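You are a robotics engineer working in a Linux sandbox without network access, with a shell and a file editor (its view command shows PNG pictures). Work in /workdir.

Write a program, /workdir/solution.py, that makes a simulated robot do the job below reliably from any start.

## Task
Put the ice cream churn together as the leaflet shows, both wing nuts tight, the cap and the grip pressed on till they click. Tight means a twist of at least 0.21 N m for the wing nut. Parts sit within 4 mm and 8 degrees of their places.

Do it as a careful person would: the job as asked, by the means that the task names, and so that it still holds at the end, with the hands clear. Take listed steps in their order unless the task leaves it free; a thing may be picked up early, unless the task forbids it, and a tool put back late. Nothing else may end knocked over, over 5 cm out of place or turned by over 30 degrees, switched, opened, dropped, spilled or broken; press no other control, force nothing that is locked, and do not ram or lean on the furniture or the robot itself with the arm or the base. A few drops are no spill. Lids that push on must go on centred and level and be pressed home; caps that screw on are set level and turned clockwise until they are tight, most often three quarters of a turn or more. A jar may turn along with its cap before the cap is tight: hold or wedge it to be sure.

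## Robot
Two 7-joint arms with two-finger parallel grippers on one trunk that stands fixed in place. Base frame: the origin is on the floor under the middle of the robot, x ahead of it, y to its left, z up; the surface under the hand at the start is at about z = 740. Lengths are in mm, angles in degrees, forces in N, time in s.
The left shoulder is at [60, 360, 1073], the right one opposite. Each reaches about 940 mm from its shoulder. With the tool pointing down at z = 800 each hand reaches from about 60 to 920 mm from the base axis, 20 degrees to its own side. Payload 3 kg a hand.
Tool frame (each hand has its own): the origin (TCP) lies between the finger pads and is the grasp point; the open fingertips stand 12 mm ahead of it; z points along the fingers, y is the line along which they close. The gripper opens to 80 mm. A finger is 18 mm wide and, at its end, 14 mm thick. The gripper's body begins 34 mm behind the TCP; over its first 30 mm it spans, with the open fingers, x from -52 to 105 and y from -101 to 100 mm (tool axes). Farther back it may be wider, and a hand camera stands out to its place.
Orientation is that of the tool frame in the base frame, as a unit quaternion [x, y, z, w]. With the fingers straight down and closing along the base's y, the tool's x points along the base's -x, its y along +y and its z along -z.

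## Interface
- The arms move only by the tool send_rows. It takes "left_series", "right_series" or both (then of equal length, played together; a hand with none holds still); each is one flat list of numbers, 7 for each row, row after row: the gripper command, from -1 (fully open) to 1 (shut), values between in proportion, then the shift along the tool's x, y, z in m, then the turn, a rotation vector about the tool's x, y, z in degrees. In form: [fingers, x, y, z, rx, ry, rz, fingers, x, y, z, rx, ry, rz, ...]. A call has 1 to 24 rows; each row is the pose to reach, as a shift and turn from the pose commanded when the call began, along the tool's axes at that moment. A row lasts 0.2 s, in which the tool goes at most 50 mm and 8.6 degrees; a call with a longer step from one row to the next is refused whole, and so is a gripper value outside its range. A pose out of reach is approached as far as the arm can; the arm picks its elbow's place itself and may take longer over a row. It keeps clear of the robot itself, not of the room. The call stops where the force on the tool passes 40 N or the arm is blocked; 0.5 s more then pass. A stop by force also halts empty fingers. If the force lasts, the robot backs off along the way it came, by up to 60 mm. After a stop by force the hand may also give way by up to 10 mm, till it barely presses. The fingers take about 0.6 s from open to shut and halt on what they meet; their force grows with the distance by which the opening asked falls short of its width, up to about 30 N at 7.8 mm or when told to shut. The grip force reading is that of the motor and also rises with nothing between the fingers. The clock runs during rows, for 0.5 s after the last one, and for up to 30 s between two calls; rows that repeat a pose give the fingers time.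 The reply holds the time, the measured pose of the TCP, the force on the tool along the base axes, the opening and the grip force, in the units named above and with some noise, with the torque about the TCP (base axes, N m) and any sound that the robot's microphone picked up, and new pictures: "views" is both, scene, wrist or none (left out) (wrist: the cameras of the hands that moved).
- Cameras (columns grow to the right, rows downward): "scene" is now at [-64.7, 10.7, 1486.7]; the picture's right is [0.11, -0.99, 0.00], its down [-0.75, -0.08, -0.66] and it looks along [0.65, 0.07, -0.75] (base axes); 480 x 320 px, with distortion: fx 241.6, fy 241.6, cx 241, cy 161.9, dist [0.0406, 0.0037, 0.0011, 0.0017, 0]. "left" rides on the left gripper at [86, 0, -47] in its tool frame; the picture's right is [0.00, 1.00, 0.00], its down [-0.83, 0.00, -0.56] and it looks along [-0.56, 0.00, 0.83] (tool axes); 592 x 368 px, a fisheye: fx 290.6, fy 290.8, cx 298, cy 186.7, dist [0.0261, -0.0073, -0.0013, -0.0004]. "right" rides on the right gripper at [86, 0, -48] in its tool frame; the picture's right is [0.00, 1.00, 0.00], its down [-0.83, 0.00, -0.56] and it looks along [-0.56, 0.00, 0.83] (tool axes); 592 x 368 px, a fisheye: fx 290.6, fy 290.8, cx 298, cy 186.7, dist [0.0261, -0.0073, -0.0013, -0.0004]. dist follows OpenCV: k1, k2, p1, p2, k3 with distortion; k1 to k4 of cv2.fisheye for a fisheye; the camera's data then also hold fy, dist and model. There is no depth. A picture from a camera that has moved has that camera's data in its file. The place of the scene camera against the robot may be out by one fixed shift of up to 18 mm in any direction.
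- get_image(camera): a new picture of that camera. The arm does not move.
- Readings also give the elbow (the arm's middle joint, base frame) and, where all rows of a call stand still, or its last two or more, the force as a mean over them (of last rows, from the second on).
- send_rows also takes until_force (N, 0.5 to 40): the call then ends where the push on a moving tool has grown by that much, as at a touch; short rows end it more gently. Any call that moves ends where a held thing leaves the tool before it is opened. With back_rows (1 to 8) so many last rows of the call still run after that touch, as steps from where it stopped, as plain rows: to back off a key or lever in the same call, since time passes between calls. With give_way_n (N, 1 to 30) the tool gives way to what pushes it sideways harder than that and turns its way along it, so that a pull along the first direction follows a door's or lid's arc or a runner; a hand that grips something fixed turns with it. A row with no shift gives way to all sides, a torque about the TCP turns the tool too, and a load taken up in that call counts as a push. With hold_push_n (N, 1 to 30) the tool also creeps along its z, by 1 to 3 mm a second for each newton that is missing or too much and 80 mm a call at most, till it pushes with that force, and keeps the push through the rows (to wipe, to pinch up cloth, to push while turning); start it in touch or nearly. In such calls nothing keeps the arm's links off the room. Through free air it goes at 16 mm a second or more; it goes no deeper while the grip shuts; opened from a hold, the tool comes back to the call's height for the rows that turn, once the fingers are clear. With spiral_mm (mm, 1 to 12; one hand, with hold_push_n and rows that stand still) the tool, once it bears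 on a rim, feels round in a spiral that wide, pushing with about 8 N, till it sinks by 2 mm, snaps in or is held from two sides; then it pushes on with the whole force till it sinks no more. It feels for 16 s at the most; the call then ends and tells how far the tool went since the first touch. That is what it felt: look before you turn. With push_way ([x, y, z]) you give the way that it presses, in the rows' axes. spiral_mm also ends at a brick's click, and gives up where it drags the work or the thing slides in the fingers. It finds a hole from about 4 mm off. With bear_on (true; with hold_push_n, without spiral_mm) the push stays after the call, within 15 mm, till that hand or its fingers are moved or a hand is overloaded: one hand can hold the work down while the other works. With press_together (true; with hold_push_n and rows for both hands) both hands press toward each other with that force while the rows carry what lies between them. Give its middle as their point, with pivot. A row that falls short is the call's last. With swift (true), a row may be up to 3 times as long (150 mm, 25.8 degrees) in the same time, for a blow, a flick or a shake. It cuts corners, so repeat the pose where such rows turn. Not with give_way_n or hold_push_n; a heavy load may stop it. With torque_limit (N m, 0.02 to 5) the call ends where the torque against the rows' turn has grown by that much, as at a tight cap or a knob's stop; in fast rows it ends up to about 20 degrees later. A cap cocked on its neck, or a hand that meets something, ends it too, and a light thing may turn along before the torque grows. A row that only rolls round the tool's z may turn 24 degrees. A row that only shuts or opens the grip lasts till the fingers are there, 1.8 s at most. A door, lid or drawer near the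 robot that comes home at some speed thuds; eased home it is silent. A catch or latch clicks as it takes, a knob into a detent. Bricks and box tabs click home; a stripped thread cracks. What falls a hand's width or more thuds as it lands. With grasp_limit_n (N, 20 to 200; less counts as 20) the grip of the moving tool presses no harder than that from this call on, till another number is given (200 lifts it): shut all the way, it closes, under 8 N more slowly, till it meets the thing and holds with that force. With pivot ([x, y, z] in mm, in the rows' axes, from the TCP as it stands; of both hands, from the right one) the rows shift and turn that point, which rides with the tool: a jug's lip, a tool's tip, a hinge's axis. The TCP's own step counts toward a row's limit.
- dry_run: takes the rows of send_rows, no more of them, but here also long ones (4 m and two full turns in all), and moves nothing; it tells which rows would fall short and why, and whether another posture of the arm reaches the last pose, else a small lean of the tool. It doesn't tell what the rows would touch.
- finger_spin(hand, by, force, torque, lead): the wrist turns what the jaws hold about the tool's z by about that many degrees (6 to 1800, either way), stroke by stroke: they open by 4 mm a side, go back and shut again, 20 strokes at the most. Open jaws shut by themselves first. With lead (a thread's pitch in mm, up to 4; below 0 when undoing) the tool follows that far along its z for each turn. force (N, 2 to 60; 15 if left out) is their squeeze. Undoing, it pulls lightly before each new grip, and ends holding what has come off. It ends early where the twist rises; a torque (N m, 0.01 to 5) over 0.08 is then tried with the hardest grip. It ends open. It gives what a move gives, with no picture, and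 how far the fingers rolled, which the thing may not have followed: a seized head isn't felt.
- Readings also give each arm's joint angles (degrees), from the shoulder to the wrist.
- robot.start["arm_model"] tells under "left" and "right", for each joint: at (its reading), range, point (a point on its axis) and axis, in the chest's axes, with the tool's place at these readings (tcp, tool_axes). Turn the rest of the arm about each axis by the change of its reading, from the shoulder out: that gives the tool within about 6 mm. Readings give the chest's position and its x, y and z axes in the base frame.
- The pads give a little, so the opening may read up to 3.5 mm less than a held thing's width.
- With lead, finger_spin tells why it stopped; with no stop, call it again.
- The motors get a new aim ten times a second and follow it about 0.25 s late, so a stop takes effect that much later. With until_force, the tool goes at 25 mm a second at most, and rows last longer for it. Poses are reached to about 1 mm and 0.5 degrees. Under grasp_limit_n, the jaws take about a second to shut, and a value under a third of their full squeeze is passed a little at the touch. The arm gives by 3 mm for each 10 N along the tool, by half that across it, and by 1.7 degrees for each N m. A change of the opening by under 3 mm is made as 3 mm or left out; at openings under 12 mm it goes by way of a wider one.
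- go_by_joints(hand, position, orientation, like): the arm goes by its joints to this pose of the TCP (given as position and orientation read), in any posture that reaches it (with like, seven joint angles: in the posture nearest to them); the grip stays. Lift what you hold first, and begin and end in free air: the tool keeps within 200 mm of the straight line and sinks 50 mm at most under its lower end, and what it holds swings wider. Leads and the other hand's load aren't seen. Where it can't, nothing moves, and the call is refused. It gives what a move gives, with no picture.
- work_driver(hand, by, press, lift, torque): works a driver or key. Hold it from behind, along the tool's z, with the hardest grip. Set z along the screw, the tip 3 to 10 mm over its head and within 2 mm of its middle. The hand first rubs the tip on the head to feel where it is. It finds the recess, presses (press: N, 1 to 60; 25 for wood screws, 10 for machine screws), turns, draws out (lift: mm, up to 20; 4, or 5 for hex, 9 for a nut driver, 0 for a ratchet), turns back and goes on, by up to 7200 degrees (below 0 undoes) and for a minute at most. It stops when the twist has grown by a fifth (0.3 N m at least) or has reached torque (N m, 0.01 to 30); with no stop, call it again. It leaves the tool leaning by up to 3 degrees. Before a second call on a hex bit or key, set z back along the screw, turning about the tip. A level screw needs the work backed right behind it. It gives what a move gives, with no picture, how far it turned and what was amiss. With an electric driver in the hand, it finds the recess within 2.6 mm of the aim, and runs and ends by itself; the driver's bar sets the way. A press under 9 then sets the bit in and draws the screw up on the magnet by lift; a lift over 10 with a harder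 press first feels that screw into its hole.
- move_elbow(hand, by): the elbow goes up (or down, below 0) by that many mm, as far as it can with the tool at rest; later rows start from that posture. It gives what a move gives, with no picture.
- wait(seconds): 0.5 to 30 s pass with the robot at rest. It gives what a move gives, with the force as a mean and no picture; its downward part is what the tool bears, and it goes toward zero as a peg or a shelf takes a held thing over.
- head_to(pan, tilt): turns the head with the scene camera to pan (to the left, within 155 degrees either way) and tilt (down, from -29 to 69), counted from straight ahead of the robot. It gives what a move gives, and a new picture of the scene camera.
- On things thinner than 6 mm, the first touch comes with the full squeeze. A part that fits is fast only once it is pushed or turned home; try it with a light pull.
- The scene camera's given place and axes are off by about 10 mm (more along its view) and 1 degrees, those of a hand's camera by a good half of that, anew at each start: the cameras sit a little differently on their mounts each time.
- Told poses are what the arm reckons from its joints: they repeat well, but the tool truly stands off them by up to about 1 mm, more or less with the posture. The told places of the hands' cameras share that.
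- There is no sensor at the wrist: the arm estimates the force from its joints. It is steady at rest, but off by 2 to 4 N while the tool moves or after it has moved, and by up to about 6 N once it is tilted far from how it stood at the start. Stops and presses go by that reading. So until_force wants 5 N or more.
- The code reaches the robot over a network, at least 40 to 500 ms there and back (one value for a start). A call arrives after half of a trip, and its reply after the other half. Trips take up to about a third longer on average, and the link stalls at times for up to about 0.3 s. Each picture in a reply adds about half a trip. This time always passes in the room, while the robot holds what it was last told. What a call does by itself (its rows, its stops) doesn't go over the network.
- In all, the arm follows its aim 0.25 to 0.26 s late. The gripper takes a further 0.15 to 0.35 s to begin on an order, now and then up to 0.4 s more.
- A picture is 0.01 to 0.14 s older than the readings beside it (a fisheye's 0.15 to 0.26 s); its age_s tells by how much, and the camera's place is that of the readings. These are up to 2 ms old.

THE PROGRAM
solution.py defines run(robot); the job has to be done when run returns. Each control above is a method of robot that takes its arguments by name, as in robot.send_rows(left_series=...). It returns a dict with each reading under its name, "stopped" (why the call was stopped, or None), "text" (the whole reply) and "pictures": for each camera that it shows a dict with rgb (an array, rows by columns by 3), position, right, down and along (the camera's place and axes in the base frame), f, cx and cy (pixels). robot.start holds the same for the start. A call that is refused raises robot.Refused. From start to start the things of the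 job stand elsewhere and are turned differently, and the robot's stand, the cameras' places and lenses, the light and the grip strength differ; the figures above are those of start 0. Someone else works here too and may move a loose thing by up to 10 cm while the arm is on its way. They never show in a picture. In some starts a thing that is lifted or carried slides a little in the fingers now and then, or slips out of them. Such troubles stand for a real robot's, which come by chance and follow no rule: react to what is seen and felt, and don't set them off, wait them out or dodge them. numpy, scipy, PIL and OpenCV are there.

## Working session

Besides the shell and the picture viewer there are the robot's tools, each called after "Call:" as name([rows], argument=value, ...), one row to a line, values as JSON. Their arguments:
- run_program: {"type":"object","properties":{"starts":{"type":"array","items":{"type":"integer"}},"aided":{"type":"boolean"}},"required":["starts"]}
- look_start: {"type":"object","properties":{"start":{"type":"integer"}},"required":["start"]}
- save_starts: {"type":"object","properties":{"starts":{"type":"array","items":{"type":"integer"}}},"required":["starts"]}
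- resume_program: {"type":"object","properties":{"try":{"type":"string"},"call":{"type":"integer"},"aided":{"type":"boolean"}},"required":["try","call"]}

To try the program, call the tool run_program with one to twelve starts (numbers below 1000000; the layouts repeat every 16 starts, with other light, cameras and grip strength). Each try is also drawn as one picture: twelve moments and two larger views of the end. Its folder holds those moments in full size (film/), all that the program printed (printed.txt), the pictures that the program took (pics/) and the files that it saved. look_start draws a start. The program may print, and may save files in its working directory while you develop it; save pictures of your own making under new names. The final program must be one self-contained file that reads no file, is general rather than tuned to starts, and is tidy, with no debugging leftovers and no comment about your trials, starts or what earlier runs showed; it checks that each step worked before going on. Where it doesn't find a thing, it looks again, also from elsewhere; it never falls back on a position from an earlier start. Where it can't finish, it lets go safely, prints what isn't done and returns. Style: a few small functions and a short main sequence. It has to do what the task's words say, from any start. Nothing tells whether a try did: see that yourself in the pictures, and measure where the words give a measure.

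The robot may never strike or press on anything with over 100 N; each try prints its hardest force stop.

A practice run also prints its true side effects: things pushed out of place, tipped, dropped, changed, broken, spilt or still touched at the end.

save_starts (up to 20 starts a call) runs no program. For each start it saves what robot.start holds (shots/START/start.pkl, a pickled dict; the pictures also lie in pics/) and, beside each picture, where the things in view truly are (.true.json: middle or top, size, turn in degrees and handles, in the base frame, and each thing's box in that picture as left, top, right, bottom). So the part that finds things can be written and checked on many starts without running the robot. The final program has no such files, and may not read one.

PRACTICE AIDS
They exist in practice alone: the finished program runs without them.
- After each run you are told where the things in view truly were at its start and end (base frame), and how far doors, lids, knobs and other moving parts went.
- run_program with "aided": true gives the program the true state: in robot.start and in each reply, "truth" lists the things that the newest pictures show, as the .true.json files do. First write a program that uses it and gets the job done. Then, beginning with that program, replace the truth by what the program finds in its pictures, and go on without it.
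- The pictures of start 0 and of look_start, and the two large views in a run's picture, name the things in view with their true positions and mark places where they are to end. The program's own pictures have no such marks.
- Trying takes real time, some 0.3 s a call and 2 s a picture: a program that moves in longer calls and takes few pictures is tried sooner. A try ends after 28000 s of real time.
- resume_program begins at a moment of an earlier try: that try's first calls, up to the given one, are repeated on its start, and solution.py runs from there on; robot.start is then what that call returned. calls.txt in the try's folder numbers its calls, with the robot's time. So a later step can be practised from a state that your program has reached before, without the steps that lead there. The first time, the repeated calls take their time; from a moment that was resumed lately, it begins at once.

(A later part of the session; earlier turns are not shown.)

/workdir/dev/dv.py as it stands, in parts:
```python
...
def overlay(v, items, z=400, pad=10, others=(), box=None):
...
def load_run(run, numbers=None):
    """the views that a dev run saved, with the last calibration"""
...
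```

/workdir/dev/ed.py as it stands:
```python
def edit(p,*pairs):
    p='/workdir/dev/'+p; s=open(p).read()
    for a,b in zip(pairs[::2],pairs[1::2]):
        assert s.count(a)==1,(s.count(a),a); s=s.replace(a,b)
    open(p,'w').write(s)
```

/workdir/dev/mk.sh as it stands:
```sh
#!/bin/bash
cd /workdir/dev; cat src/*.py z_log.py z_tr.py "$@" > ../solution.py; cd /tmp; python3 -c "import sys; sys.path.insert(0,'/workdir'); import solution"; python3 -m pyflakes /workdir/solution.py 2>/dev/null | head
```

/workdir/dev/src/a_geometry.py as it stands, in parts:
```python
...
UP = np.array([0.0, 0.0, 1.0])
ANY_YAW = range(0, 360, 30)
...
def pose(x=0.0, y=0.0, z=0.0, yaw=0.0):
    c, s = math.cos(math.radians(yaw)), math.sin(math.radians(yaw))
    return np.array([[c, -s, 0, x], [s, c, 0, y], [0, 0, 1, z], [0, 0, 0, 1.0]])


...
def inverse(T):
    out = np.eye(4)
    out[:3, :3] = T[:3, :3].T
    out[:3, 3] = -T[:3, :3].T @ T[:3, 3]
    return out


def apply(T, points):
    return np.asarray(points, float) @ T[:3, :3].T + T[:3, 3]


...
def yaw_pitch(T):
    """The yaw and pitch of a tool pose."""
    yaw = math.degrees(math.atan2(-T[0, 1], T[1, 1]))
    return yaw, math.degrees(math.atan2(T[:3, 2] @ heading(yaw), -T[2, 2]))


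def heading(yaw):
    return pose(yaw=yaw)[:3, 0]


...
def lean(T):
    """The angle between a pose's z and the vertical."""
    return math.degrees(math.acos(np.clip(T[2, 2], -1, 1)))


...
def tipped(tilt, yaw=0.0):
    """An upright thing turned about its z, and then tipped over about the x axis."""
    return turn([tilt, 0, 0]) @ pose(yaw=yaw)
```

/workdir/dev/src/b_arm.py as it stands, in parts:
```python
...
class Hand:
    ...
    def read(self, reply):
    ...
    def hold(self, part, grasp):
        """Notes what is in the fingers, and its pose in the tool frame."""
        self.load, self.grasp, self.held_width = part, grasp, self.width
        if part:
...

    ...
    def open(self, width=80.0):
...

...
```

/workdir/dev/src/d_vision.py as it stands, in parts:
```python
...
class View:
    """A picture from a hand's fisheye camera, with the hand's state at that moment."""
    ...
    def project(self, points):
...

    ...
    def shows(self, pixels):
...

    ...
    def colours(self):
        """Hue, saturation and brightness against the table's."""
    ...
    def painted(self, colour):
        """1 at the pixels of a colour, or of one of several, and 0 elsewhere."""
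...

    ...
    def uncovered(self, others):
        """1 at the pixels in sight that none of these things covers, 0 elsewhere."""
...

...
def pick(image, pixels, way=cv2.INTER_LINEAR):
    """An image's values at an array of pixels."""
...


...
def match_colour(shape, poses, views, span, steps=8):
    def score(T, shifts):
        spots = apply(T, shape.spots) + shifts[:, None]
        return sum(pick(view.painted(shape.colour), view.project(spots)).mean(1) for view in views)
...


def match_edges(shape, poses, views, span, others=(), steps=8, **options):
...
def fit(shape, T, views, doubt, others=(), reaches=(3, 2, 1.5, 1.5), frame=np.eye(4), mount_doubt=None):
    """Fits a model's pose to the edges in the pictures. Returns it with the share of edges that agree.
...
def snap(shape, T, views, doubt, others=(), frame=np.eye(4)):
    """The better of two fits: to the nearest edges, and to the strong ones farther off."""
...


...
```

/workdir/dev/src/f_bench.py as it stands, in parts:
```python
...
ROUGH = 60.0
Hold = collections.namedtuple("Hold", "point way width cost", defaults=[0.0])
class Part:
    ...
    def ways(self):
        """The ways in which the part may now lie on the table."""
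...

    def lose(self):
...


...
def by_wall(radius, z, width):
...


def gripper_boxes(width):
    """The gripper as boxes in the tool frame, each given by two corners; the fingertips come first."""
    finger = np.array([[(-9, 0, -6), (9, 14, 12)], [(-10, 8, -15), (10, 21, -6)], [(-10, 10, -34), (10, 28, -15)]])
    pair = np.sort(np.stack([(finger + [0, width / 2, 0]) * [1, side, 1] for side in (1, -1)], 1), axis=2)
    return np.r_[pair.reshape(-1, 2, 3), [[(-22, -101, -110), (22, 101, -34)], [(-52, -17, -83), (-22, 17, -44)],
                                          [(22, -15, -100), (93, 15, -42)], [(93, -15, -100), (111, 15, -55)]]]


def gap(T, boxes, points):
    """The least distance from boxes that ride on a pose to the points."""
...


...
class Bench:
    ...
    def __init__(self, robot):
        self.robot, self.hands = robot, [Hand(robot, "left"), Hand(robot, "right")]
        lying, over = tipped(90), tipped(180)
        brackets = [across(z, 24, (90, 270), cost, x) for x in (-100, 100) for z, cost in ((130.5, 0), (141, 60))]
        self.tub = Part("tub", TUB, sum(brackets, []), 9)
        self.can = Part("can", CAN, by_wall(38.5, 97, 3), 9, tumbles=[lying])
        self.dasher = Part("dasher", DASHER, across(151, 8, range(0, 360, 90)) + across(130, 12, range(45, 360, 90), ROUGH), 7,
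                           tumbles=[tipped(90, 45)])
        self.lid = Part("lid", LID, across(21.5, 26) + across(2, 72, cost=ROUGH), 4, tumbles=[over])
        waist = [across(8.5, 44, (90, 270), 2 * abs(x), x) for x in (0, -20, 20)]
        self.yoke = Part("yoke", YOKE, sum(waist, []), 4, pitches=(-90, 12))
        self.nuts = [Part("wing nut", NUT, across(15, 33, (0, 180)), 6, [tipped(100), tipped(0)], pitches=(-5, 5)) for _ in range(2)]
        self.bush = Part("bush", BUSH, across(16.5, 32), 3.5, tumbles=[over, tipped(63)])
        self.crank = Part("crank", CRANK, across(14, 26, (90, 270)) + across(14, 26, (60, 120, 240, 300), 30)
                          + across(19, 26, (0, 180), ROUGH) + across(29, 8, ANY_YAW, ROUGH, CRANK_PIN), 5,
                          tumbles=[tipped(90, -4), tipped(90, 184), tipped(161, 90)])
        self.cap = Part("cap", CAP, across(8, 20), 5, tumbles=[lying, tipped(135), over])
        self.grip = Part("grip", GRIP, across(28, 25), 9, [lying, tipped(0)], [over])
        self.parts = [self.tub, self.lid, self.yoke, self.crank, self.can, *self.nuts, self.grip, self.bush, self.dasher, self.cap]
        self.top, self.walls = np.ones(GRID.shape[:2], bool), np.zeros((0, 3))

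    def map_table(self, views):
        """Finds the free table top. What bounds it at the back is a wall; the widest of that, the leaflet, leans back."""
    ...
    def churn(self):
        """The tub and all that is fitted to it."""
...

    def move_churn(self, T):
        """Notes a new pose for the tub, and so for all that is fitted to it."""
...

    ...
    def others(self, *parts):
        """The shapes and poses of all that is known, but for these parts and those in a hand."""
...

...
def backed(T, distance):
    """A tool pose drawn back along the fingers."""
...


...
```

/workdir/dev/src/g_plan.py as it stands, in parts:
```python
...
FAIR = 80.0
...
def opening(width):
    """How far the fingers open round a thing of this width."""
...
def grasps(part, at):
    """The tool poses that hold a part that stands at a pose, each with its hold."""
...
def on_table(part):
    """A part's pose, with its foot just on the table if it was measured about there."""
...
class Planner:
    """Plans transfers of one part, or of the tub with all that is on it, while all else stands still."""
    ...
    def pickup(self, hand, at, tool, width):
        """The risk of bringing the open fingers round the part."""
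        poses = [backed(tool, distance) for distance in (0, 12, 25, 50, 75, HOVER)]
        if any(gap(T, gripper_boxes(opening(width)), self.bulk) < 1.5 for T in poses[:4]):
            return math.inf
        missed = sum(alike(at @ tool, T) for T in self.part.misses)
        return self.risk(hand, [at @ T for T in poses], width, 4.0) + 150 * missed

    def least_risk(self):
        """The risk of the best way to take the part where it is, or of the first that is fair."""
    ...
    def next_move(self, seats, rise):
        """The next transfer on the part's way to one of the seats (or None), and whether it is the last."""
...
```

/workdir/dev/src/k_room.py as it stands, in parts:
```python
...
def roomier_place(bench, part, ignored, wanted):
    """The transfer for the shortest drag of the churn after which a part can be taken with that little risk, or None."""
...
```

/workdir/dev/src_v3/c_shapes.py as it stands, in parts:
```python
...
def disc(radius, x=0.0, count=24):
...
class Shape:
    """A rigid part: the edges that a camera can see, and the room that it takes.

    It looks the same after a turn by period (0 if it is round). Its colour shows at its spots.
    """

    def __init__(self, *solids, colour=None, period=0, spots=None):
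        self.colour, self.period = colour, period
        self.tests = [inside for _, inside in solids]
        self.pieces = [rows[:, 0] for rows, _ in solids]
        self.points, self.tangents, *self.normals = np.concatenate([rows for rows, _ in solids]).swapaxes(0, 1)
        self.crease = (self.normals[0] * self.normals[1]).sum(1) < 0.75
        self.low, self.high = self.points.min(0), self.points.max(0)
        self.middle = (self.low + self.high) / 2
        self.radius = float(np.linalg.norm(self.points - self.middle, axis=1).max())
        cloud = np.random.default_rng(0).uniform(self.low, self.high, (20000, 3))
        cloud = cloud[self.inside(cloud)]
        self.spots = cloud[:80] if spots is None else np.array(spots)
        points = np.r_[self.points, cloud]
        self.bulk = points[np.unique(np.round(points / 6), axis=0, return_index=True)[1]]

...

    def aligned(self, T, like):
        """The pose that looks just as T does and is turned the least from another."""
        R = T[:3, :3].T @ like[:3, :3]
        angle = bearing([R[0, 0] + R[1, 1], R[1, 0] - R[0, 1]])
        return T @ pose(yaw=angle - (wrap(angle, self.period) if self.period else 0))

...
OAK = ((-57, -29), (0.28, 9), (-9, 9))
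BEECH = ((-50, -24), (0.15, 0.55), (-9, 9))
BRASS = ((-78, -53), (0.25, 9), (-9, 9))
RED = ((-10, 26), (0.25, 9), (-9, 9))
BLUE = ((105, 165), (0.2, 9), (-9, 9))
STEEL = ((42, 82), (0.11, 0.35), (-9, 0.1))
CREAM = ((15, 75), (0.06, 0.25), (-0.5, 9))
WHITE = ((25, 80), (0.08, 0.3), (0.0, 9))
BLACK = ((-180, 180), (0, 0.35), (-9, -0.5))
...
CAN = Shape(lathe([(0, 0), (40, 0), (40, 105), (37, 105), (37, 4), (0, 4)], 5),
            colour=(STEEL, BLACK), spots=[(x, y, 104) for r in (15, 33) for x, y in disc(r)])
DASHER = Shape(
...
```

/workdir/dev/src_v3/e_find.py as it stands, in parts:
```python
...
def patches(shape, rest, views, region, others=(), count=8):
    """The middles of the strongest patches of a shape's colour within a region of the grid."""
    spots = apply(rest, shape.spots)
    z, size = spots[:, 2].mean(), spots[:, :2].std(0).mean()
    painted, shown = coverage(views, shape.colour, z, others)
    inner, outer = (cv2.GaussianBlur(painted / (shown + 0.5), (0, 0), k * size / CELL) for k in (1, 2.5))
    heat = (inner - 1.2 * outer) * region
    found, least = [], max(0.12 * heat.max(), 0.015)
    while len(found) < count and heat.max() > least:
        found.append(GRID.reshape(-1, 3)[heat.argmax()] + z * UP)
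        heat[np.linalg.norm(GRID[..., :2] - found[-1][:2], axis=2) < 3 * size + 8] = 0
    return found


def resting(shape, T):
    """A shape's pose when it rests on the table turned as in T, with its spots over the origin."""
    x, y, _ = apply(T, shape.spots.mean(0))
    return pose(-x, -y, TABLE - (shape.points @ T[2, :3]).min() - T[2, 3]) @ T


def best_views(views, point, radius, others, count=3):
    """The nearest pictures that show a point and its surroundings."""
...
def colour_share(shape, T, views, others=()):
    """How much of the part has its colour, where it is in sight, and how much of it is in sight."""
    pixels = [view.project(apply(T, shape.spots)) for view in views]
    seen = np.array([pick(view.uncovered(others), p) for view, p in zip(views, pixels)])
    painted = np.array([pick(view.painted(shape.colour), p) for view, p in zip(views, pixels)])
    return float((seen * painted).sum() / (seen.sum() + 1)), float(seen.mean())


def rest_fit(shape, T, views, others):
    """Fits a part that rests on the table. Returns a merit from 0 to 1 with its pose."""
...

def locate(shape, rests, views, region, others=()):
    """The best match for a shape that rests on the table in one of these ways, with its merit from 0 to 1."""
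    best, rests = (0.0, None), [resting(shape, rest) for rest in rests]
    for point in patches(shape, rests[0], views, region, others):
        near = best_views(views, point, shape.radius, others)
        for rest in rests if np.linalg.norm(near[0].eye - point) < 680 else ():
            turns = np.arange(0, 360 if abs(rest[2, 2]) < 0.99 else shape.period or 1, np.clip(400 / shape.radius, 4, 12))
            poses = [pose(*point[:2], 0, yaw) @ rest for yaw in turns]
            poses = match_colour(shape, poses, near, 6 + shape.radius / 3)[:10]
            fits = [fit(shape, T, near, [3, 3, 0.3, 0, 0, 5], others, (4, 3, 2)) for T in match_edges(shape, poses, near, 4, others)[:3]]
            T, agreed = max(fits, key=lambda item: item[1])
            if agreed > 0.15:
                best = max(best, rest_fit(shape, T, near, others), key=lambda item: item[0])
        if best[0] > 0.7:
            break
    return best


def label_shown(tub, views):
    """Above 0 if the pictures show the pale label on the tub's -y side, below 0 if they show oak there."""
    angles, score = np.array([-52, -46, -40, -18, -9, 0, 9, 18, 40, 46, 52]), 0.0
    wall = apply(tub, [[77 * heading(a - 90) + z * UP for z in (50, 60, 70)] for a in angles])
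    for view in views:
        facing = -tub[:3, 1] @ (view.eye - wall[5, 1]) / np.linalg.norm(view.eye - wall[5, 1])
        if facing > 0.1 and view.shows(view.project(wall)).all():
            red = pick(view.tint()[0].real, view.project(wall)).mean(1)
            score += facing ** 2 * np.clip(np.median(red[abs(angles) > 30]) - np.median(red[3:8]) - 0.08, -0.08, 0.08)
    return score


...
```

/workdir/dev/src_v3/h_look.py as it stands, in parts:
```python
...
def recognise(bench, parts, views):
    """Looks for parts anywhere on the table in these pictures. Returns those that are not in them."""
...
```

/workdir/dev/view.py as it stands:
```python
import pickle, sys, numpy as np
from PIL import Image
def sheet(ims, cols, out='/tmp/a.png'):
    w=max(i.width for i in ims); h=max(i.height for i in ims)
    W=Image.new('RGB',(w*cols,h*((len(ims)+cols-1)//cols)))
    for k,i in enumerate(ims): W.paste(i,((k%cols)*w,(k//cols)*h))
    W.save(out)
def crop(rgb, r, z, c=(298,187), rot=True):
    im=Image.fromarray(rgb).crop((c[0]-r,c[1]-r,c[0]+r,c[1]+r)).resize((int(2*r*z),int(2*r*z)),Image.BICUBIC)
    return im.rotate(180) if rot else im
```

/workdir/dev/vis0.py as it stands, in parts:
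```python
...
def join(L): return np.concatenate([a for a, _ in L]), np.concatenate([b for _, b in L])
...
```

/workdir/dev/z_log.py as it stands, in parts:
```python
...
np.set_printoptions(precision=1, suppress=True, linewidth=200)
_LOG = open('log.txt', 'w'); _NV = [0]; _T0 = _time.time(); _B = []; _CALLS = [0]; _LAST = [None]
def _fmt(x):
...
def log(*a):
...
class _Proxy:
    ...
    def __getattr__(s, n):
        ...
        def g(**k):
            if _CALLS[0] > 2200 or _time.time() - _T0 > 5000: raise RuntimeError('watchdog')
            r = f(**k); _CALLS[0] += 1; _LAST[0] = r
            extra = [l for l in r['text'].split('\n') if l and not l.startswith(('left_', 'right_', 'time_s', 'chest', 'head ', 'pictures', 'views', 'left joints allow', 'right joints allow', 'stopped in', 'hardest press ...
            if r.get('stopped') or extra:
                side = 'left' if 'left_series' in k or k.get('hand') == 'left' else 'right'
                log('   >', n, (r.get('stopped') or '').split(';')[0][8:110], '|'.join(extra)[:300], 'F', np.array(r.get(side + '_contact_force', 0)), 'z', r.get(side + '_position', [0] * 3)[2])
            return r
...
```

```bash
cd /workdir/dev; cat par.sh; cat > t_bright.py <<'E'
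"""t_bright.py level runs...: the survey's pictures made brighter"""
from dv import *
import re
level_=float(os.environ.get('LEVEL',215))
for run in sys.argv[1:]:
    L=open(f'/workdir/runs/{run}/log.txt').read(); m=re.search(r'v(\d+) CHECKPOINT survey',L)
    if not m: continue
    V,H,b=load_run(run,set(range(int(m.group(1))+1))); c=pickle.load(open(f'/workdir/runs/{run}/cp_survey.pkl','rb'))
    rng=np.random.default_rng(int(run.split('start')[1])); side=['left','right'][rng.integers(2)]; views=[]; gain=None; H[side].table_tint=None
    for v in V.values():
        if v.d['side']==side and level_:
            if gain is None: gain=level_/np.median(v.rgb[60:250,150:450,1])
            v.d['pic']['rgb']=np.clip(v.rgb*gain,0,255).astype(np.uint8)
        H[v.d['side']].table_tint=H[v.d['side']].table_tint
        h=H[v.d['side']]; h.pose=v.d['pose']; h.width=v.d['width']; views.append(View(v.d['pic'],h)); views[-1].colours()
    b.tub.pose=c['parts'][0][0]; b.map_table(views); recognise(b,b.parts[1:],views); out=[]
    for p in b.parts[1:]:
        true=[T for q,(T,_) in zip(b.parts,c['parts']) if q.shape is p.shape]
        if p.pose is None: out.append(p.name+' missing')
        elif min(np.linalg.norm(apply(p.pose,p.shape.middle)-apply(T,p.shape.middle)) for T in true)>8: out.append(p.name+' WRONG')
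    print(run,side,'top %.2f'%((b.top&c['top']).sum()/c['top'].sum()),out,flush=True)
E
R=$(cd ../runs; ls -d 050_start* 045_start* | grep -v "t68\|t1010"); time LEVEL=215 ./par.sh t_bright.py $R
```

```text
#!/bin/bash
# par.sh script a b c ... : splits the arguments over two processes
s=$1; shift; n=$(( ($# + 1) / 2 ))
export OMP_NUM_THREADS=1 OPENBLAS_NUM_THREADS=1
python3 $s "${@:1:$n}" > /tmp/o1 2>&1 &
python3 $s "${@:$((n+1))}" > /tmp/o2 2>&1; wait; cat /tmp/o1 /tmp/o2
045_start105 left top 1.00 []
045_start64 right top 1.00 []
045_start65 left top 0.99 []
045_start66 right top 1.00 []
045_start69 left top 0.97 ['grip WRONG', 'bush missing']
045_start70 right top 0.99 ['bush missing']
045_start71 right top 1.00 []
045_start72 right top 1.00 []
045_start83 right top 1.00 []
045_start89 right top 1.00 []
045_start99 right top 1.00 []
050_start1005 left top 1.00 []
050_start2008 right top 0.98 []
050_start2020 left top 1.00 []
050_start2050 left top 0.99 ['grip missing', 'bush missing', 'dasher WRONG', 'cap WRONG']
050_start74 left top 1.00 []
050_start75 right top 1.00 []
050_start76 right top 1.00 []
050_start77 left top 1.00 []
050_start78 right top 1.00 []
050_start79 left top 1.00 []
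050_start89 right top 1.00 []
real	1m22.970s
user	2m27.904s
sys	0m0.928s
```

```bash
cd /workdir/dev; cat > t_hue.py <<'E'
from dv import *
import re
res=collections.defaultdict(list)
for run in sys.argv[1:]:
    L=open(f'/workdir/runs/{run}/log.txt').read(); m=re.search(r'v(\d+) CHECKPOINT survey',L)
    c=pickle.load(open(f'/workdir/runs/{run}/cp_survey.pkl','rb'))
    V,H,b=load_run(run,{0,1,7,8})
    for lv in (0,215):
      for ks in ((0,1),(7,8)):
        h=H[V[ks[0]].d['side']]; h.table_tint=None; gain=lv/np.median(V[ks[0]].rgb[60:250,150:450,1]) if lv else 1
        for k in ks:
            v=V[k]; pic=dict(v.d['pic']); pic['rgb']=np.clip(v.rgb*gain,0,255).astype(np.uint8); h.pose=v.d['pose']; h.width=v.d['width']; w=View(pic,h); col=w.colours()
            for p,(T,_) in zip(b.parts,c['parts']):
                px=w.project(apply(T,p.shape.spots))
                if w.shows(px).mean()>.9 and np.linalg.norm(w.eye-T[:3,3])<520:
                    res[p.name,lv].append([*np.median(pick(col,px,cv2.INTER_NEAREST),0),pick(w.painted(p.shape.colour),px).mean()])
for k in sorted(res):
    a=np.array(res[k]); print('%-9s %3d n%d'%(*k,len(a)),*[np.percentile(a[:,i],[1,10,90,99]) for i in range(3)],np.percentile(a[:,3],[1,10,50]))
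E
python3 t_hue.py $(cd ../runs; ls -d 050_start* 045_start* 040_start*| grep -v "t68\|t1010")
```

```text
bush        0 n47 [43.52 47.13 61.16 71.48] [0.14 0.14 0.17 0.19] [0.23 0.3  0.42 0.53] [0.68 0.94 1.  ]
bush      215 n47 [ 48.96  68.67  89.99 108.19] [0.12 0.15 0.26 0.28] [0.12 0.14 0.34 0.52] [0.   0.   0.15]
can         0 n37 [54.84 57.16 62.55 64.32] [0.17 0.18 0.2  0.21] [-0.85 -0.83 -0.36 -0.22] [0.81 0.96 1.  ]
can       215 n37 [45.52 52.88 75.17 82.82] [0.14 0.16 0.2  0.21] [-0.92 -0.83 -0.36 -0.24] [0.68 0.95 1.  ]
cap         0 n40 [-40.71  38.28  69.62  74.65] [0.06 0.1  0.22 0.65] [-1.1  -1.09 -0.74 -0.4 ] [0.   0.61 0.96]
cap       215 n40 [-42.34  17.4   74.19  87.11] [0.06 0.1  0.21 0.66] [-1.11 -1.11 -0.76 -0.44] [0.   0.51 0.96]
crank       0 n62 [-1.88 -0.33  9.93 12.7 ] [0.48 0.58 0.93 0.98] [-0.76 -0.7  -0.38 -0.2 ] [0.71 0.83 0.91]
crank     215 n62 [-2.63 -0.86 10.35 14.07] [0.42 0.5  0.95 1.  ] [-0.79 -0.72 -0.29 -0.2 ] [0.71 0.81 0.9 ]
dasher      0 n20 [31.18 36.9  49.53 51.97] [0.06 0.09 0.14 0.14] [-0.09 -0.06  0.16  0.23] [0.47 0.67 0.9 ]
dasher    215 n20 [28.5  40.07 78.23 81.48] [0.03 0.08 0.13 0.13] [-0.05  0.02  0.22  0.31] [0.03 0.29 0.68]
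grip        0 n62 [-41.23 -39.79 -35.67 -34.45] [0.3  0.33 0.38 0.39] [-0.32 -0.22 -0.08 -0.03] [0.76 0.92 0.99]
grip      215 n62 [-67.16 -50.47 -37.07 -34.73] [0.22 0.26 0.39 0.4 ] [-0.27 -0.18 -0.08 -0.05] [0.27 0.47 0.98]
lid         0 n48 [103.22 109.11 127.99 129.84] [0.3  0.33 0.5  0.51] [-0.18 -0.15  0.05  0.11] [0.38 0.76 1.  ]
lid       215 n48 [102.18 111.66 130.4  132.71] [0.24 0.29 0.52 0.54] [-0.19 -0.16  0.08  0.11] [0.32 0.77 1.  ]
tub         0 n74 [-39.74 -38.27 -26.92 -21.57] [0.37 0.42 0.54 0.56] [-0.7  -0.5  -0.28 -0.22] [0.22 0.42 0.83]
tub       215 n74 [-47.68 -43.65 -34.25 -23.49] [0.29 0.39 0.56 0.58] [-0.62 -0.49 -0.22 -0.14] [0.36 0.55 0.87]
wing nut    0 n131 [-68.39 -66.3  -59.47 -28.41] [0.16 0.35 0.72 0.79] [-0.86 -0.76 -0.09  0.05] [0.16 0.57 0.94]
wing nut  215 n131 [-76.19 -70.86 -61.78 -14.32] [0.11 0.28 0.75 0.83] [-0.89 -0.77 -0.11 -0.02] [0.13 0.43 0.89]
yoke        0 n66 [ 1.01  2.92 12.43 16.25] [0.47 0.52 0.95 1.05] [-0.61 -0.56 -0.17 -0.1 ] [0.91 0.97 1.  ]
yoke      215 n66 [ 0.72  2.62 15.95 32.61] [0.25 0.43 0.97 1.07] [-0.63 -0.56 -0.15 -0.02] [0.18 0.93 1.  ]
```

```bash
cd /workdir/dev; python3 - <<'E'
from ed import edit
edit('src/c_shapes.py','BEECH = ((-50, -24)','BEECH = ((-64, -24)','BRASS = ((-78, -53)','BRASS = ((-82, -53)','RED = ((-10, 26)','RED = ((-10, 34)','BLUE = ((105, 165)','BLUE = ((97, 165)',
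'CREAM = ((15, 75)','CREAM = ((15, 92)','WHITE = ((25, 80)','WHITE = ((25, 112)','STEEL = ((42, 82)','STEEL = ((42, 86)')
E
R=$(cd ../runs; ls -d 050_start* 045_start* 040_start*| grep -v "t68\|t1010"); LEVEL=215 ./par.sh t_bright.py $R | grep -v "\[\]"; echo normal; LEVEL=0 ./par.sh t_bright.py $R | grep -v "\[\]"; python3 t_b.py | tail -1
```

```text
050_start2050 left top 0.99 ['grip missing', 'dasher missing', 'cap WRONG']
normal
0.7988355679353081
```

```bash
cd /workdir/dev; grep -B7 -A5 "passed its limit" ../runs/050_start2008/log.txt | cut -c1-200; python3 sv.py 330 4 '050_2008/grip:151' 'grip:152' 'grip:153' 152; grep -h -A1 "shut 2[345]" ../runs/0[45][045]_start*/log.txt | grep -c measure_load
```

```text
1089 #570 v148 take grip -> True w 23.70
1098 #573 v149 measure_load left -> 0.64 [-18.68, -2.63, 24.21, -35.99, -40.6, 85.86]
1100 #575 v149    > send_rows in row 12 (left hand): the force on the tool changed by as much as was asked  F [ 2.9 -0.5  0.9] z 771.00
1105 #577 v149 set_down left -> None
1105 #577 v149 plan grip <529.0 -149.1 740.0 y120.0 l0.0> (Tr(left yp[-50.   0.] w25 goal<673.3 69.4 905.1 y130.4 l0.0>) c9 True)
1110 #579 v150 find_again grip -> True <524.8 -154.5 739.9 y120.0 l0.0>
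1118 #583 v152 approach grip -> True <524.7 -154.7 739.8 y120.0 l0.0>
1118 #584 v152    > send_rows in row 1 (left hand): the force on the tool passed its limit at 40 N (the readings are from after the   F [ 0.5 -0.9  0.2] z 770.70
1119 #584 v152 shut 24.60
1121 #586 v153 measure_load left -> 0.60 [-0.16, -0.25, 30.62, -0.18, -0.15, 180.0]
1121 #586 v153 take grip -> True w 24.60
1130 #589 v154 measure_load left -> 0.60 [-0.64, -0.27, 31.08, -0.07, 0.46, -180.0]
1133 #591 v155 measure_load left -> 0.58 [-0.39, -0.26, 31.24, -0.5, 0.6, -180.0]
112
```

View /tmp/a.png

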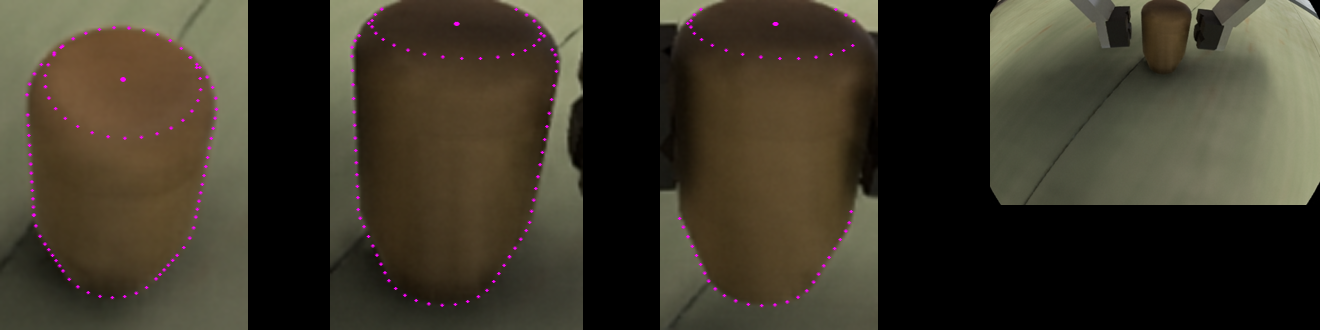

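```bash
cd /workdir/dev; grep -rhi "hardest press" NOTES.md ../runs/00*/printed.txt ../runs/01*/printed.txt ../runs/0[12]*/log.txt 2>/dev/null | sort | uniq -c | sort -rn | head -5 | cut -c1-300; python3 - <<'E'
import pickle
print(pickle.load(open('/workdir/shots/2000/start.pkl','rb'))['text'][-600:])
from ed import edit
edit('z_log.py',"            if r.get('stopped') or extra:","""            hp = [l for l in r['text'].split('\\n') if l.startswith(('hardest press', 'stops so far'))]
            if hp and hp != _HP: _HP[:] = hp; log('   PRESS', _sys._getframe(3).f_code.co_name, '|'.join(hp)[:200])
            if r.get('stopped') or extra:""","_LAST = [None]","_LAST = [None]; _HP = []")
E
```

```text
      1 998 #392 v104    > send_rows  hardest press of base, trunk or arm so far: 47 N|stops so far: 3 F [ 1.  -1.6 -1.6] z 965.30
      1 997 #391 v103    > send_rows  hardest press of base, trunk or arm so far: 47 N|stops so far: 3 F [-0.3  0.  -0.9] z 775.30
      1 996 #390 v103    > send_rows  hardest press of base, trunk or arm so far: 47 N|stops so far: 3 F [-0.2 -0.1 -0.9] z 775.00
      1 994 #389 v103    > send_rows  hardest press of base, trunk or arm so far: 47 N|stops so far: 3 F [1.5 0.5 0.8] z 760.40
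      1 993 #388 v102    > send_rows  hardest press of base, trunk or arm so far: 47 N|stops so far: 3 F [1.5 0.6 1. ] z 760.50
0, 0.0]
left_torque: [0.0, 0.0, 0.0]
left_grip_width: 80.1
left_grip_force: 0.1
left_joint angles: [6.2, -15.1, 7.4, 141.6, 2.4, 53.4, 11.9]
left_elbow: [56.1, 350.1, 1399.0]
right_position: [660.4, -219.9, 1048.6]
right_orientation: [0.0, 1.0, 0.0, 0.0]
right_contact_force: [0.0, 0.0, 0.0]
right_torque: [0.0, 0.0, 0.0]
right_grip_width: 80.1
right_grip_force: 0.1
right_joint angles: [8.9, 12.9, 4.7, 105.0, -1.2, 62.1, 14.0]
right_elbow: [208.1, -329.9, 1363.0]
chest position: [0.1, -0.1, 1073.1]
chest axes: [[1.0, -0.0004, 0.0], [0.0004, 1.0, 0.0], [0.0, 0.0, 1.0]]
head pan, tilt: [6.6, 49.1]
```

```bash
cd /workdir/dev; grep -h "tighten" ../runs/050_start*/log.txt | sed 's/.*tighten//; s/wing nut//' | cut -c1-150 | head -40
```

```text
 left  -> True idle 0.05 0.08 Mz [36, 38, 43] 13.00
 right  -> True idle -0.06 0.07 Mz [-8, 14, 23, 17, 28, 29, 51] 13.30
 left  -> True idle 0.03 0.07 Mz [10, 27, 43, 43] 12.70
 left  -> True idle 0.05 0.07 Mz [3, 16, 26, 24, 26, 43, 53] 12.70
 right  -> True idle -0.05 0.09 Mz [4, 18, 19, 17, 27, 40, 33] 12.50
 right  -> False idle -0.07 0.10 Mz [-12, -12, -9, -9, 2, -11, -5, -7, 2, 1, 1, -10, -3, -6, -11, -8, 2, -6, 3, 5, 7, -1, -5, 6, 5, -8, 1, -11, -6, -1
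 right  -> True idle -0.07 0.10 Mz [0, -6, 2, 6, 5, -6, 3, 3, 12, 5, 7, 23, 28, 32] 12.50
 right  -> True idle -0.03 0.05 Mz [2, -4, 6, 17, 20, 17, 20, 27, 41, 41] 12.70
 left  -> True idle -0.21 0.09 Mz [-16, -9, -4, 5, -4, -2, 8, 18, 31] 12.30
 left  -> True idle -0.17 0.10 Mz [-24, 18, 25, 28] 12.50
 right  -> True idle -0.03 0.09 Mz [19, 34, 32, 59] 12.50
 right  -> True idle 0.22 0.10 Mz [33, 44, 37, 46, 70, 69] 12.90
 left  -> True idle 0.14 0.11 Mz [18, 50, 31, 47, 43, 70] 12.30
 left  -> True idle 0.03 0.08 Mz [2, 3, 12, 11, 14, 12, 17, 17, 23, 25, 32, 49, 54] 12.70
 right  -> True idle 0.06 0.08 Mz [27, 27, 36, 26, 28, 33, 45, 33, 34, 41] 12.70
 right  -> True idle -0.07 0.07 Mz [-19, -9, -7, -5, 2, -1, 6, 23, 14, 32, 52] 12.80
 right  -> True idle -0.05 0.06 Mz [-5, -2, 8, 5, 19, 20, 27, 50] 12.80
 left  -> True idle -0.06 0.11 Mz [-4, 12, 6, 12, 11, 26, 39, 40] 12.70
 left  -> False idle -0.10 0.10 Mz [-8, -11, -13, 8, -14, -1, -5, -14, 0, -7, -7, 0, 11, -13, -2, -4, -7, -5, -8, -7, 6, 7, 5, -2, 2, -1, 3, -9, -3, -
 left  -> False idle -0.10 0.10 Mz [-13, 1, 2, -8, -21, -16, -24, -19, -12, -2, -3, 3, -11, -14, -26, -19, -16, -6, 0, -15, -14, -6, -13, -17, 0, -15,
 left  -> True idle -0.10 0.10 Mz [9, 18, 24, 19, 40] 12.80
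 right  -> True idle -0.13 0.07 Mz [-8, 20, 23, 24] 13.00
 left  -> True idle -0.01 0.06 Mz [-8, 18, 31, 36, 34] 13.00
```

```bash
cd /workdir/dev; cat > t_lc.py <<'E'
from dv import *
V,H,b=load_run('045_start70',set(range(0,35)))
c=pickle.load(open('/workdir/runs/045_start70/cp_survey.pkl','rb'))
for p,(T,_) in zip(b.parts,c['parts']): p.pose=T
b.top=c['top']; others=b.others(b.can)
views=[V[k] for k in (21,22,23,25)]
rest=resting(CAN,tipped(90)); 
poses=[pose(x,y,0,yaw)@rest for yaw in range(0,360,6) for x,y in [(780,-20),(800,-30),(770,0)]]
best=match_edges(CAN,poses,views,24,others)[:6]
fits=sorted([snap(CAN,T,views,[4,4,.3,0,0,5],others) for T in best],key=lambda i:-i[1])
for T,a in fits[:3]: print(apply(T,CAN.middle),T[:3,2],a)
T=fits[0][0]; np.save('lying70.npy',T)
spots=np.array([(x,y,z) for z in (70,85,100) for x,y in disc(20,count=12)])
ims=[]
for k in range(18,35):
    v=V[k]; px=v.project(apply(T,spots)); s=pick(v.uncovered(others),px)>0
    if s.mean()>.5: print(k,int(np.linalg.norm(v.eye-T[:3,3])),*np.percentile(pick(v.colours(),px[s]),[10,50,90],axis=0).T,'%.2f'%pick(v.painted(CAN.colour),px[s]).mean()); ims.append(overlay(v,[(CAN,T)],260,others=others))
sheet(ims[:10],5)
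E
python3 t_lc.py; grep -o '"name": "cream can"[^}]*' ../shots/0/pics/000_left.true.json | head -1
```

```text
[727.49  35.42 780.16] [ 0.77 -0.63 -0.  ] 0.5230199935518677
[727.49  35.42 780.17] [ 0.77 -0.63 -0.  ] 0.5209307147296327
[727.49  35.41 780.16] [ 0.77 -0.63 -0.  ] 0.5198330098168896
20 352 [52.55 60.58 63.6 ] [0.17 0.19 0.2 ] [0.33 0.64 0.82] 0.00
21 433 [47.35 52.76 63.14] [0.16 0.19 0.21] [0.25 0.5  0.88] 0.00
22 511 [46.04 50.4  61.52] [0.16 0.17 0.2 ] [0.2  0.24 0.71] 0.00
23 468 [30.75 51.28 62.31] [0.16 0.19 0.21] [-0.1   0.26  0.7 ] 0.04
25 414 [46.51 52.59 71.19] [0.15 0.17 0.21] [0.13 0.31 0.95] 0.06
26 514 [47.69 55.67 62.26] [0.16 0.19 0.21] [0.24 0.46 0.86] 0.00
28 409 [49.97 54.13 66.72] [0.17 0.21 0.21] [0.07 0.38 0.92] 0.20
29 630 [47.13 51.74 60.67] [0.16 0.17 0.2 ] [0.15 0.28 0.65] 0.02
30 489 [31.11 56.48 65.24] [0.17 0.19 0.2 ] [-0.2   0.21  0.7 ] 0.17
33 399 [45.53 54.62 67.86] [0.14 0.19 0.21] [0.11 0.5  0.91] 0.07
"name": "cream can", "centre": [766.0, 237.0, 792.0], "size": [80.0, 80.0, 105.0], "yaw": 77.0, "tilt": 0, "foot_top_z": [740.0, 845.0], "box": [248, 158, 303, 236]
```

View /tmp/a.png

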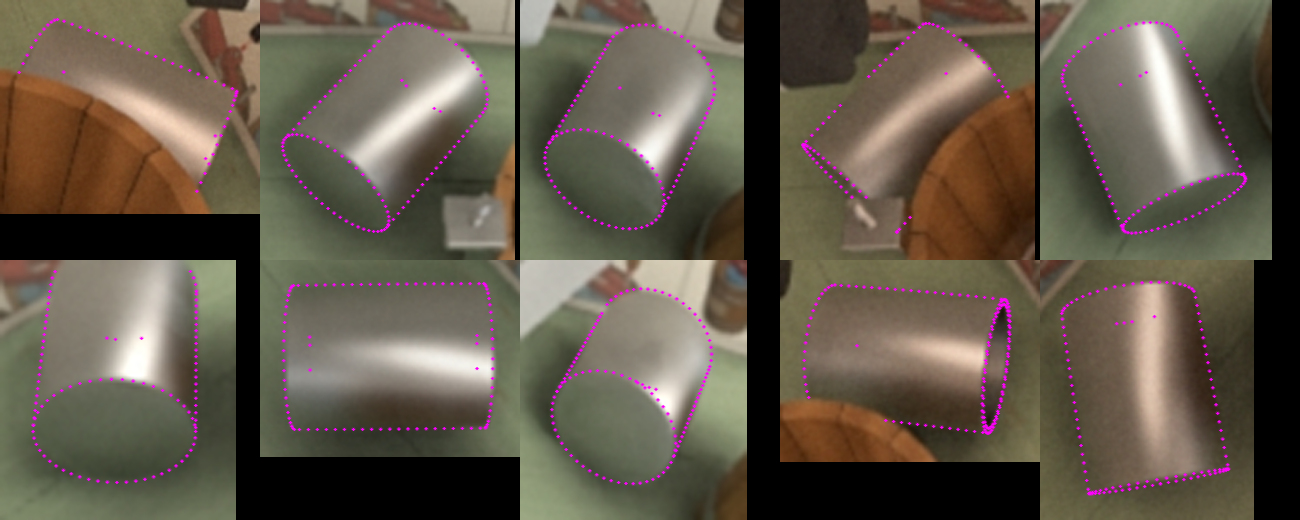

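```bash
cd /workdir/dev; cp -r src src_v4; python3 - <<'E'
from ed import edit
edit('src/c_shapes.py','STEEL = ((42, 86), (0.11, 0.35), (-9, 0.1))','STEEL = ((42, 86), (0.11, 0.35), (-9, 9))',
'colour=(STEEL, BLACK), spots=[(x, y, 104) for r in (15, 33) for x, y in disc(r)])','colour=(STEEL, BLACK), spots=[(x, y, z) for r, z in ((15, 80), (30, 100)) for x, y in disc(r)])')
edit('src/f_bench.py','''by_wall(38.5, 97, 3), 9, tumbles=[lying])''','''by_wall(38.5, 97, 3) + astride(6, 94, 80), 9, tumbles=[lying])''',
'''def gripper_boxes(width):''','''def astride(offset, z, width):
    return [Hold(offset * heading(yaw + 90) + z * UP, way * heading(yaw), width, ROUGH) for yaw in range(0, 360, 15) for way in (1, -1)]


def gripper_boxes(width):''')
edit('src/g_plan.py','if any(gap(T, gripper_boxes(opening(width)), self.bulk) < 1.5','if any(gap(T, gripper_boxes(width + 13), self.bulk) < 1.5')
E
cat > t_lc2.py <<'E'
from dv import *
V,H,b=load_run('045_start70',set(range(0,35)))
c=pickle.load(open('/workdir/runs/045_start70/cp_survey.pkl','rb'))
for p,(T,_) in zip(b.parts,c['parts']): p.pose=T
b.top=c['top']; b.walls=c['walls']; b.can.lose()
for ks in ((21,22,23,24),(21,),(25,),(28,)):
    m,T=locate(CAN,b.can.ways(),[V[k] for k in ks],b.top,b.others(b.can)); print(ks,'%.2f'%m,T is not None and (apply(T,CAN.middle),T[:3,2]))
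b.can.pose=np.load('lying70.npy'); P=Planner(b,b.can); at=on_table(b.can)
for T,h in grasps(b.can,at):
    r=[round(P.pickup(hand,at,inverse(at)@T,h.width)) if P.pickup(hand,at,inverse(at)@T,h.width)<1e9 else None for hand in b.hands]
    g=min(gap(backed(inverse(at)@T,d),gripper_boxes(h.width+13),P.bulk) for d in (0,12,25,50))
    if g>=1.5: print(h.width,np.round(yaw_pitch(T)),T[:3,3],'%.1f'%g,r)
t=time.time(); print(Planner(b,b.can).least_risk(),Planner(b,b.can,b.churn()).least_risk())
tr=roomier_place(b,b.can,[p for p in b.parts[1:] if p is not b.can],FAIR); print(tr and tr.goal[:3,3],time.time()-t)
if tr: b.move_churn(tr.goal)
tr,last=Planner(b,b.can).next_move([b.tub.pose@pose(0,0,14,y) for y in ANY_YAW],170); print(tr and (tr.cost,tr.hand.side,tr.hold.width,yaw_pitch(at@tr.tool),yaw_pitch(tr.goal@tr.tool),tr.goal[:3,3],lean(tr.goal)),time.time()-t)
E
python3 t_lc2.py
```

```text
(21, 22, 23, 24) 0.44 (array([741.94,  66.08, 779.95]), array([-0.39, -0.92, -0.  ]))
(21,) 0.51 (array([801.21, -44.17, 780.01]), array([ 0.96, -0.27,  0.  ]))
(25,) 0.47 (array([704.38,  54.84, 780.12]), array([ 0.77, -0.64,  0.  ]))
(28,) 0.58 (array([1012.28, -389.8 ,  792.52]), array([0., 0., 1.]))
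3 [-39. -65.] [789.25  34.52 784.23] 3.0 [None, None]
3 [-39. -65.] [740.37 -24.98 784.23] 3.0 [None, None]
80 [-39.   0.] [759.56   9.08 789.  ] 3.0 [None, None]
80 [-39. -10.] [759.19   9.38 790.38] 2.9 [None, None]
80 [-39. -15.] [759.26   9.33 790.92] 3.0 [None, None]
80 [-39. -20.] [759.44   9.18 791.35] 3.3 [None, None]
80 [-39. -30.] [760.03   8.69 791.89] 4.5 [None, None]
80 [-39. -38.] [760.64   8.19 792.  ] 6.1 [None, None]
80 [-39. -45.] [761.2    7.74 791.85] 6.5 [None, None]
80 [-39. -55.] [761.94   7.13 791.26] 6.5 [None, None]
80 [-39. -65.] [762.49   6.67 790.23] 6.5 [None, None]
80 [141.   0.] [759.56   9.08 789.  ] 3.0 [None, None]
80 [141.  10.] [759.19   9.38 790.38] 2.9 [None, None]
80 [141.  15.] [759.26   9.33 790.92] 3.0 [None, None]
80 [141.  20.] [759.44   9.18 791.35] 3.3 [None, None]
80 [141.  30.] [760.03   8.69 791.89] 4.5 [None, None]
80 [-39. -55.] [761.94   7.13 779.26] 6.5 [None, None]
80 [-39. -65.] [762.49   6.67 778.23] 6.5 [None, None]
inf 12.852843658346842
[592. -92. 740.] 0.5809776782989502
(270.40140721245405, 'right', 80, (140.60244044389086, 7.016709081809738e-15), (150.0, -80.00000001309182), array([658.47, 123.81, 746.93]), 10.000000000000012) 11.775776386260986
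```

```bash
cd /workdir/dev; grep -n "spots" src/*.py | cut -c1-170 | grep -v "free_spots\|self.spots\[hand\|planner.spots\|def spots"; python3 - <<'E'
from ed import edit
edit('src/c_shapes.py','spots=[(x, y, z) for r, z in ((15, 80), (30, 100)) for x, y in disc(r)])','spots=[(x, y, 104) for r in (15, 33) for x, y in disc(r)])',
'Its colour shows at its spots.','Its colour shows all over it or,\n    while it stands, just at the spots given.',
'''        self.spots = cloud[:80] if spots is None else np.array(spots)
''','''        self.filling, self.top_spots = cloud[:80], cloud[:80] if spots is None else np.array(spots)
''',
'''    def aligned(self, T, like):''','''    def spots(self, T):
        """Where the part's colour shows when it is at T."""
        return apply(T, self.top_spots if lean(T) < 30 else self.filling)

    def aligned(self, T, like):''')
edit('src/d_vision.py','apply(T, shape.spots) + shifts','shape.spots(T) + shifts')
edit('src/e_find.py','spots = apply(rest, shape.spots)','spots = shape.spots(rest)','x, y, _ = apply(T, shape.spots.mean(0))','x, y, _ = shape.spots(T).mean(0)','view.project(apply(T, shape.spots))','view.project(shape.spots(T))')
s=open('src/e_find.py').read(); i=s.index('def locate('); j=s.index('def label_shown')
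s=s[:i]+'''def fit_patch(shape, rest, point, views, others):
    """The best match for a part that rests in this way at a patch of its colour, with its merit from 0 to 1."""
    near = best_views(views, point, shape.radius, others)
    if np.linalg.norm(near[0].eye - point) > 680:
        return 0.0, None
    turns = np.arange(0, 360 if abs(rest[2, 2]) < 0.99 else shape.period or 1, np.clip(400 / shape.radius, 4, 12))
    poses = match_colour(shape, [pose(*point[:2], 0, yaw) @ rest for yaw in turns], near, 6 + shape.radius / 3)
    poses = match_edges(shape, poses[:10], near, max(4, shape.radius / 8), others)
    T, agreed = max((fit(shape, T, near, [3, 3, 0.3, 0, 0, 5], others, (4, 3, 2)) for T in poses[:3]), key=lambda item: item[1])
    return rest_fit(shape, T, near, others) if agreed > 0.15 else (0.0, None)


def locate(shape, rests, views, region, others=()):
    """The best match for a shape that rests on the table in one of these ways, with its merit from 0 to 1."""
    best, rests = (0.0, None), [resting(shape, rest) for rest in rests]
    for points in itertools.zip_longest(*(patches(shape, rest, views, region, others) for rest in rests)):
        matches = [fit_patch(shape, rest, point, views, others) for rest, point in zip(rests, points) if point is not None]
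        best = max(best, *matches, key=lambda item: item[0])
        if best[0] > 0.7:
            break
    return best


'''+s[j:]
open('src/e_find.py','w').write(s)
E
sed -i 's/^b.can.pose=np.load.*/sys.exit()/' t_lc2.py;  python3 t_lc2.py
```

```text
src/c_shapes.py:84:    It looks the same after a turn by period (0 if it is round). Its colour shows at its spots.
src/c_shapes.py:87:    def __init__(self, *solids, colour=None, period=0, spots=None):
src/c_shapes.py:98:        self.spots = cloud[:80] if spots is None else np.array(spots)
src/c_shapes.py:173:    colour=OAK, period=180, spots=[(x, y, 124) for r in (40, 75) for x, y in disc(r)])
src/c_shapes.py:175:            colour=(STEEL, BLACK), spots=[(x, y, z) for r, z in ((15, 80), (30, 100)) for x, y in disc(r)])
src/c_shapes.py:180:    spots=[r * heading(yaw) + z * UP for yaw in (0, 90, 180, 270) for r in (11, 18, 25, 32) for z in (4, 38, 72)])
src/c_shapes.py:187:             colour=WHITE, spots=[(x, y, 20) for r in (9, 14) for x, y in disc(r)])
src/d_vision.py:168:        spots = apply(T, shape.spots) + shifts[:, None]
src/d_vision.py:169:        return sum(pick(view.painted(shape.colour), view.project(spots)).mean(1) for view in views)
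src/e_find.py:21:    spots = apply(rest, shape.spots)
src/e_find.py:22:    z, size = spots[:, 2].mean(), spots[:, :2].std(0).mean()
src/e_find.py:34:    """A shape's pose when it rests on the table turned as in T, with its spots over the origin."""
src/e_find.py:35:    x, y, _ = apply(T, shape.spots.mean(0))
src/e_find.py:50:    pixels = [view.project(apply(T, shape.spots)) for view in views]
(21, 22, 23, 24) 0.45 (array([ 608.  , -675.97,  779.97]), array([ 1., -0., -0.]))
(21,) 0.45 (array([ 855.14, -200.28,  779.97]), array([ 0.99,  0.15, -0.  ]))
(25,) 0.47 (array([742.33,  23.28, 780.04]), array([ 0.77, -0.64,  0.  ]))
(28,) 0.53 (array([1007.72, -384.5 ,  792.64]), array([-0.,  0.,  1.]))
```

```bash
cd /workdir/dev; cat > t_lc3.py <<'E'
from dv import *
V,H,b=load_run('045_start70',set(range(0,35)))
c=pickle.load(open('/workdir/runs/045_start70/cp_survey.pkl','rb'))
for p,(T,_) in zip(b.parts,c['parts']): p.pose=T
b.top=c['top']; b.walls=c['walls']; b.can.lose(); oth=b.others(b.can); T=np.load('lying70.npy'); rest=resting(CAN,tipped(90)); ims=[]
for ks in ((21,22,23,24),(25,)):
    views=[V[k] for k in ks]; ps=patches(CAN,rest,views,b.top,oth); print(np.round(ps)[:,:2].tolist())
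    near=best_views(views,ps[0],CAN.radius,oth); print([k for k in ks if V[k] in near],rest_fit(CAN,T,near,oth)[0],colour_share(CAN,T,near,oth),snap(CAN,T,near,[4,4,.3,0,0,5],oth)[1])
    print([round(fit_patch(CAN,rest,p,views,oth)[0],2) for p in ps])
for k in (21,23,25):
    v=V[k]; m=v.painted(CAN.colour)*v.uncovered(oth); im=v.rgb.copy(); im[m>0]=im[m>0]*.5+[127,0,127]; ims.append(Image.fromarray(im).rotate(180).resize((440,273)))
ims.append(Image.fromarray((b.top[::-1,::-1]*255).astype(np.uint8)).convert('RGB'))
sheet(ims,3)
E
python3 t_lc3.py
```

```text
[[736.0, 36.0], [476.0, -684.0], [572.0, -684.0], [700.0, -684.0], [796.0, -684.0], [920.0, -680.0], [1004.0, 268.0], [1008.0, -388.0]]
[21, 22, 23] 0.5235147518778298 (0.4968894675925926, 0.8958333333333334) 0.5494818678838006
[0.41, 0.45, 0.45, 0.0, 0.26, 0.0, 0.0, 0.0]
[[376.0, -628.0], [728.0, 24.0], [256.0, 156.0], [256.0, -332.0], [256.0, 60.0], [256.0, -48.0], [256.0, -236.0]]
[25] 0.44309551511965606 (0.4742717978395062, 1.0) 0.4196654227528259
[0.0, 0.47, 0.0, 0.0, 0.0, 0.0, 0.0]
```

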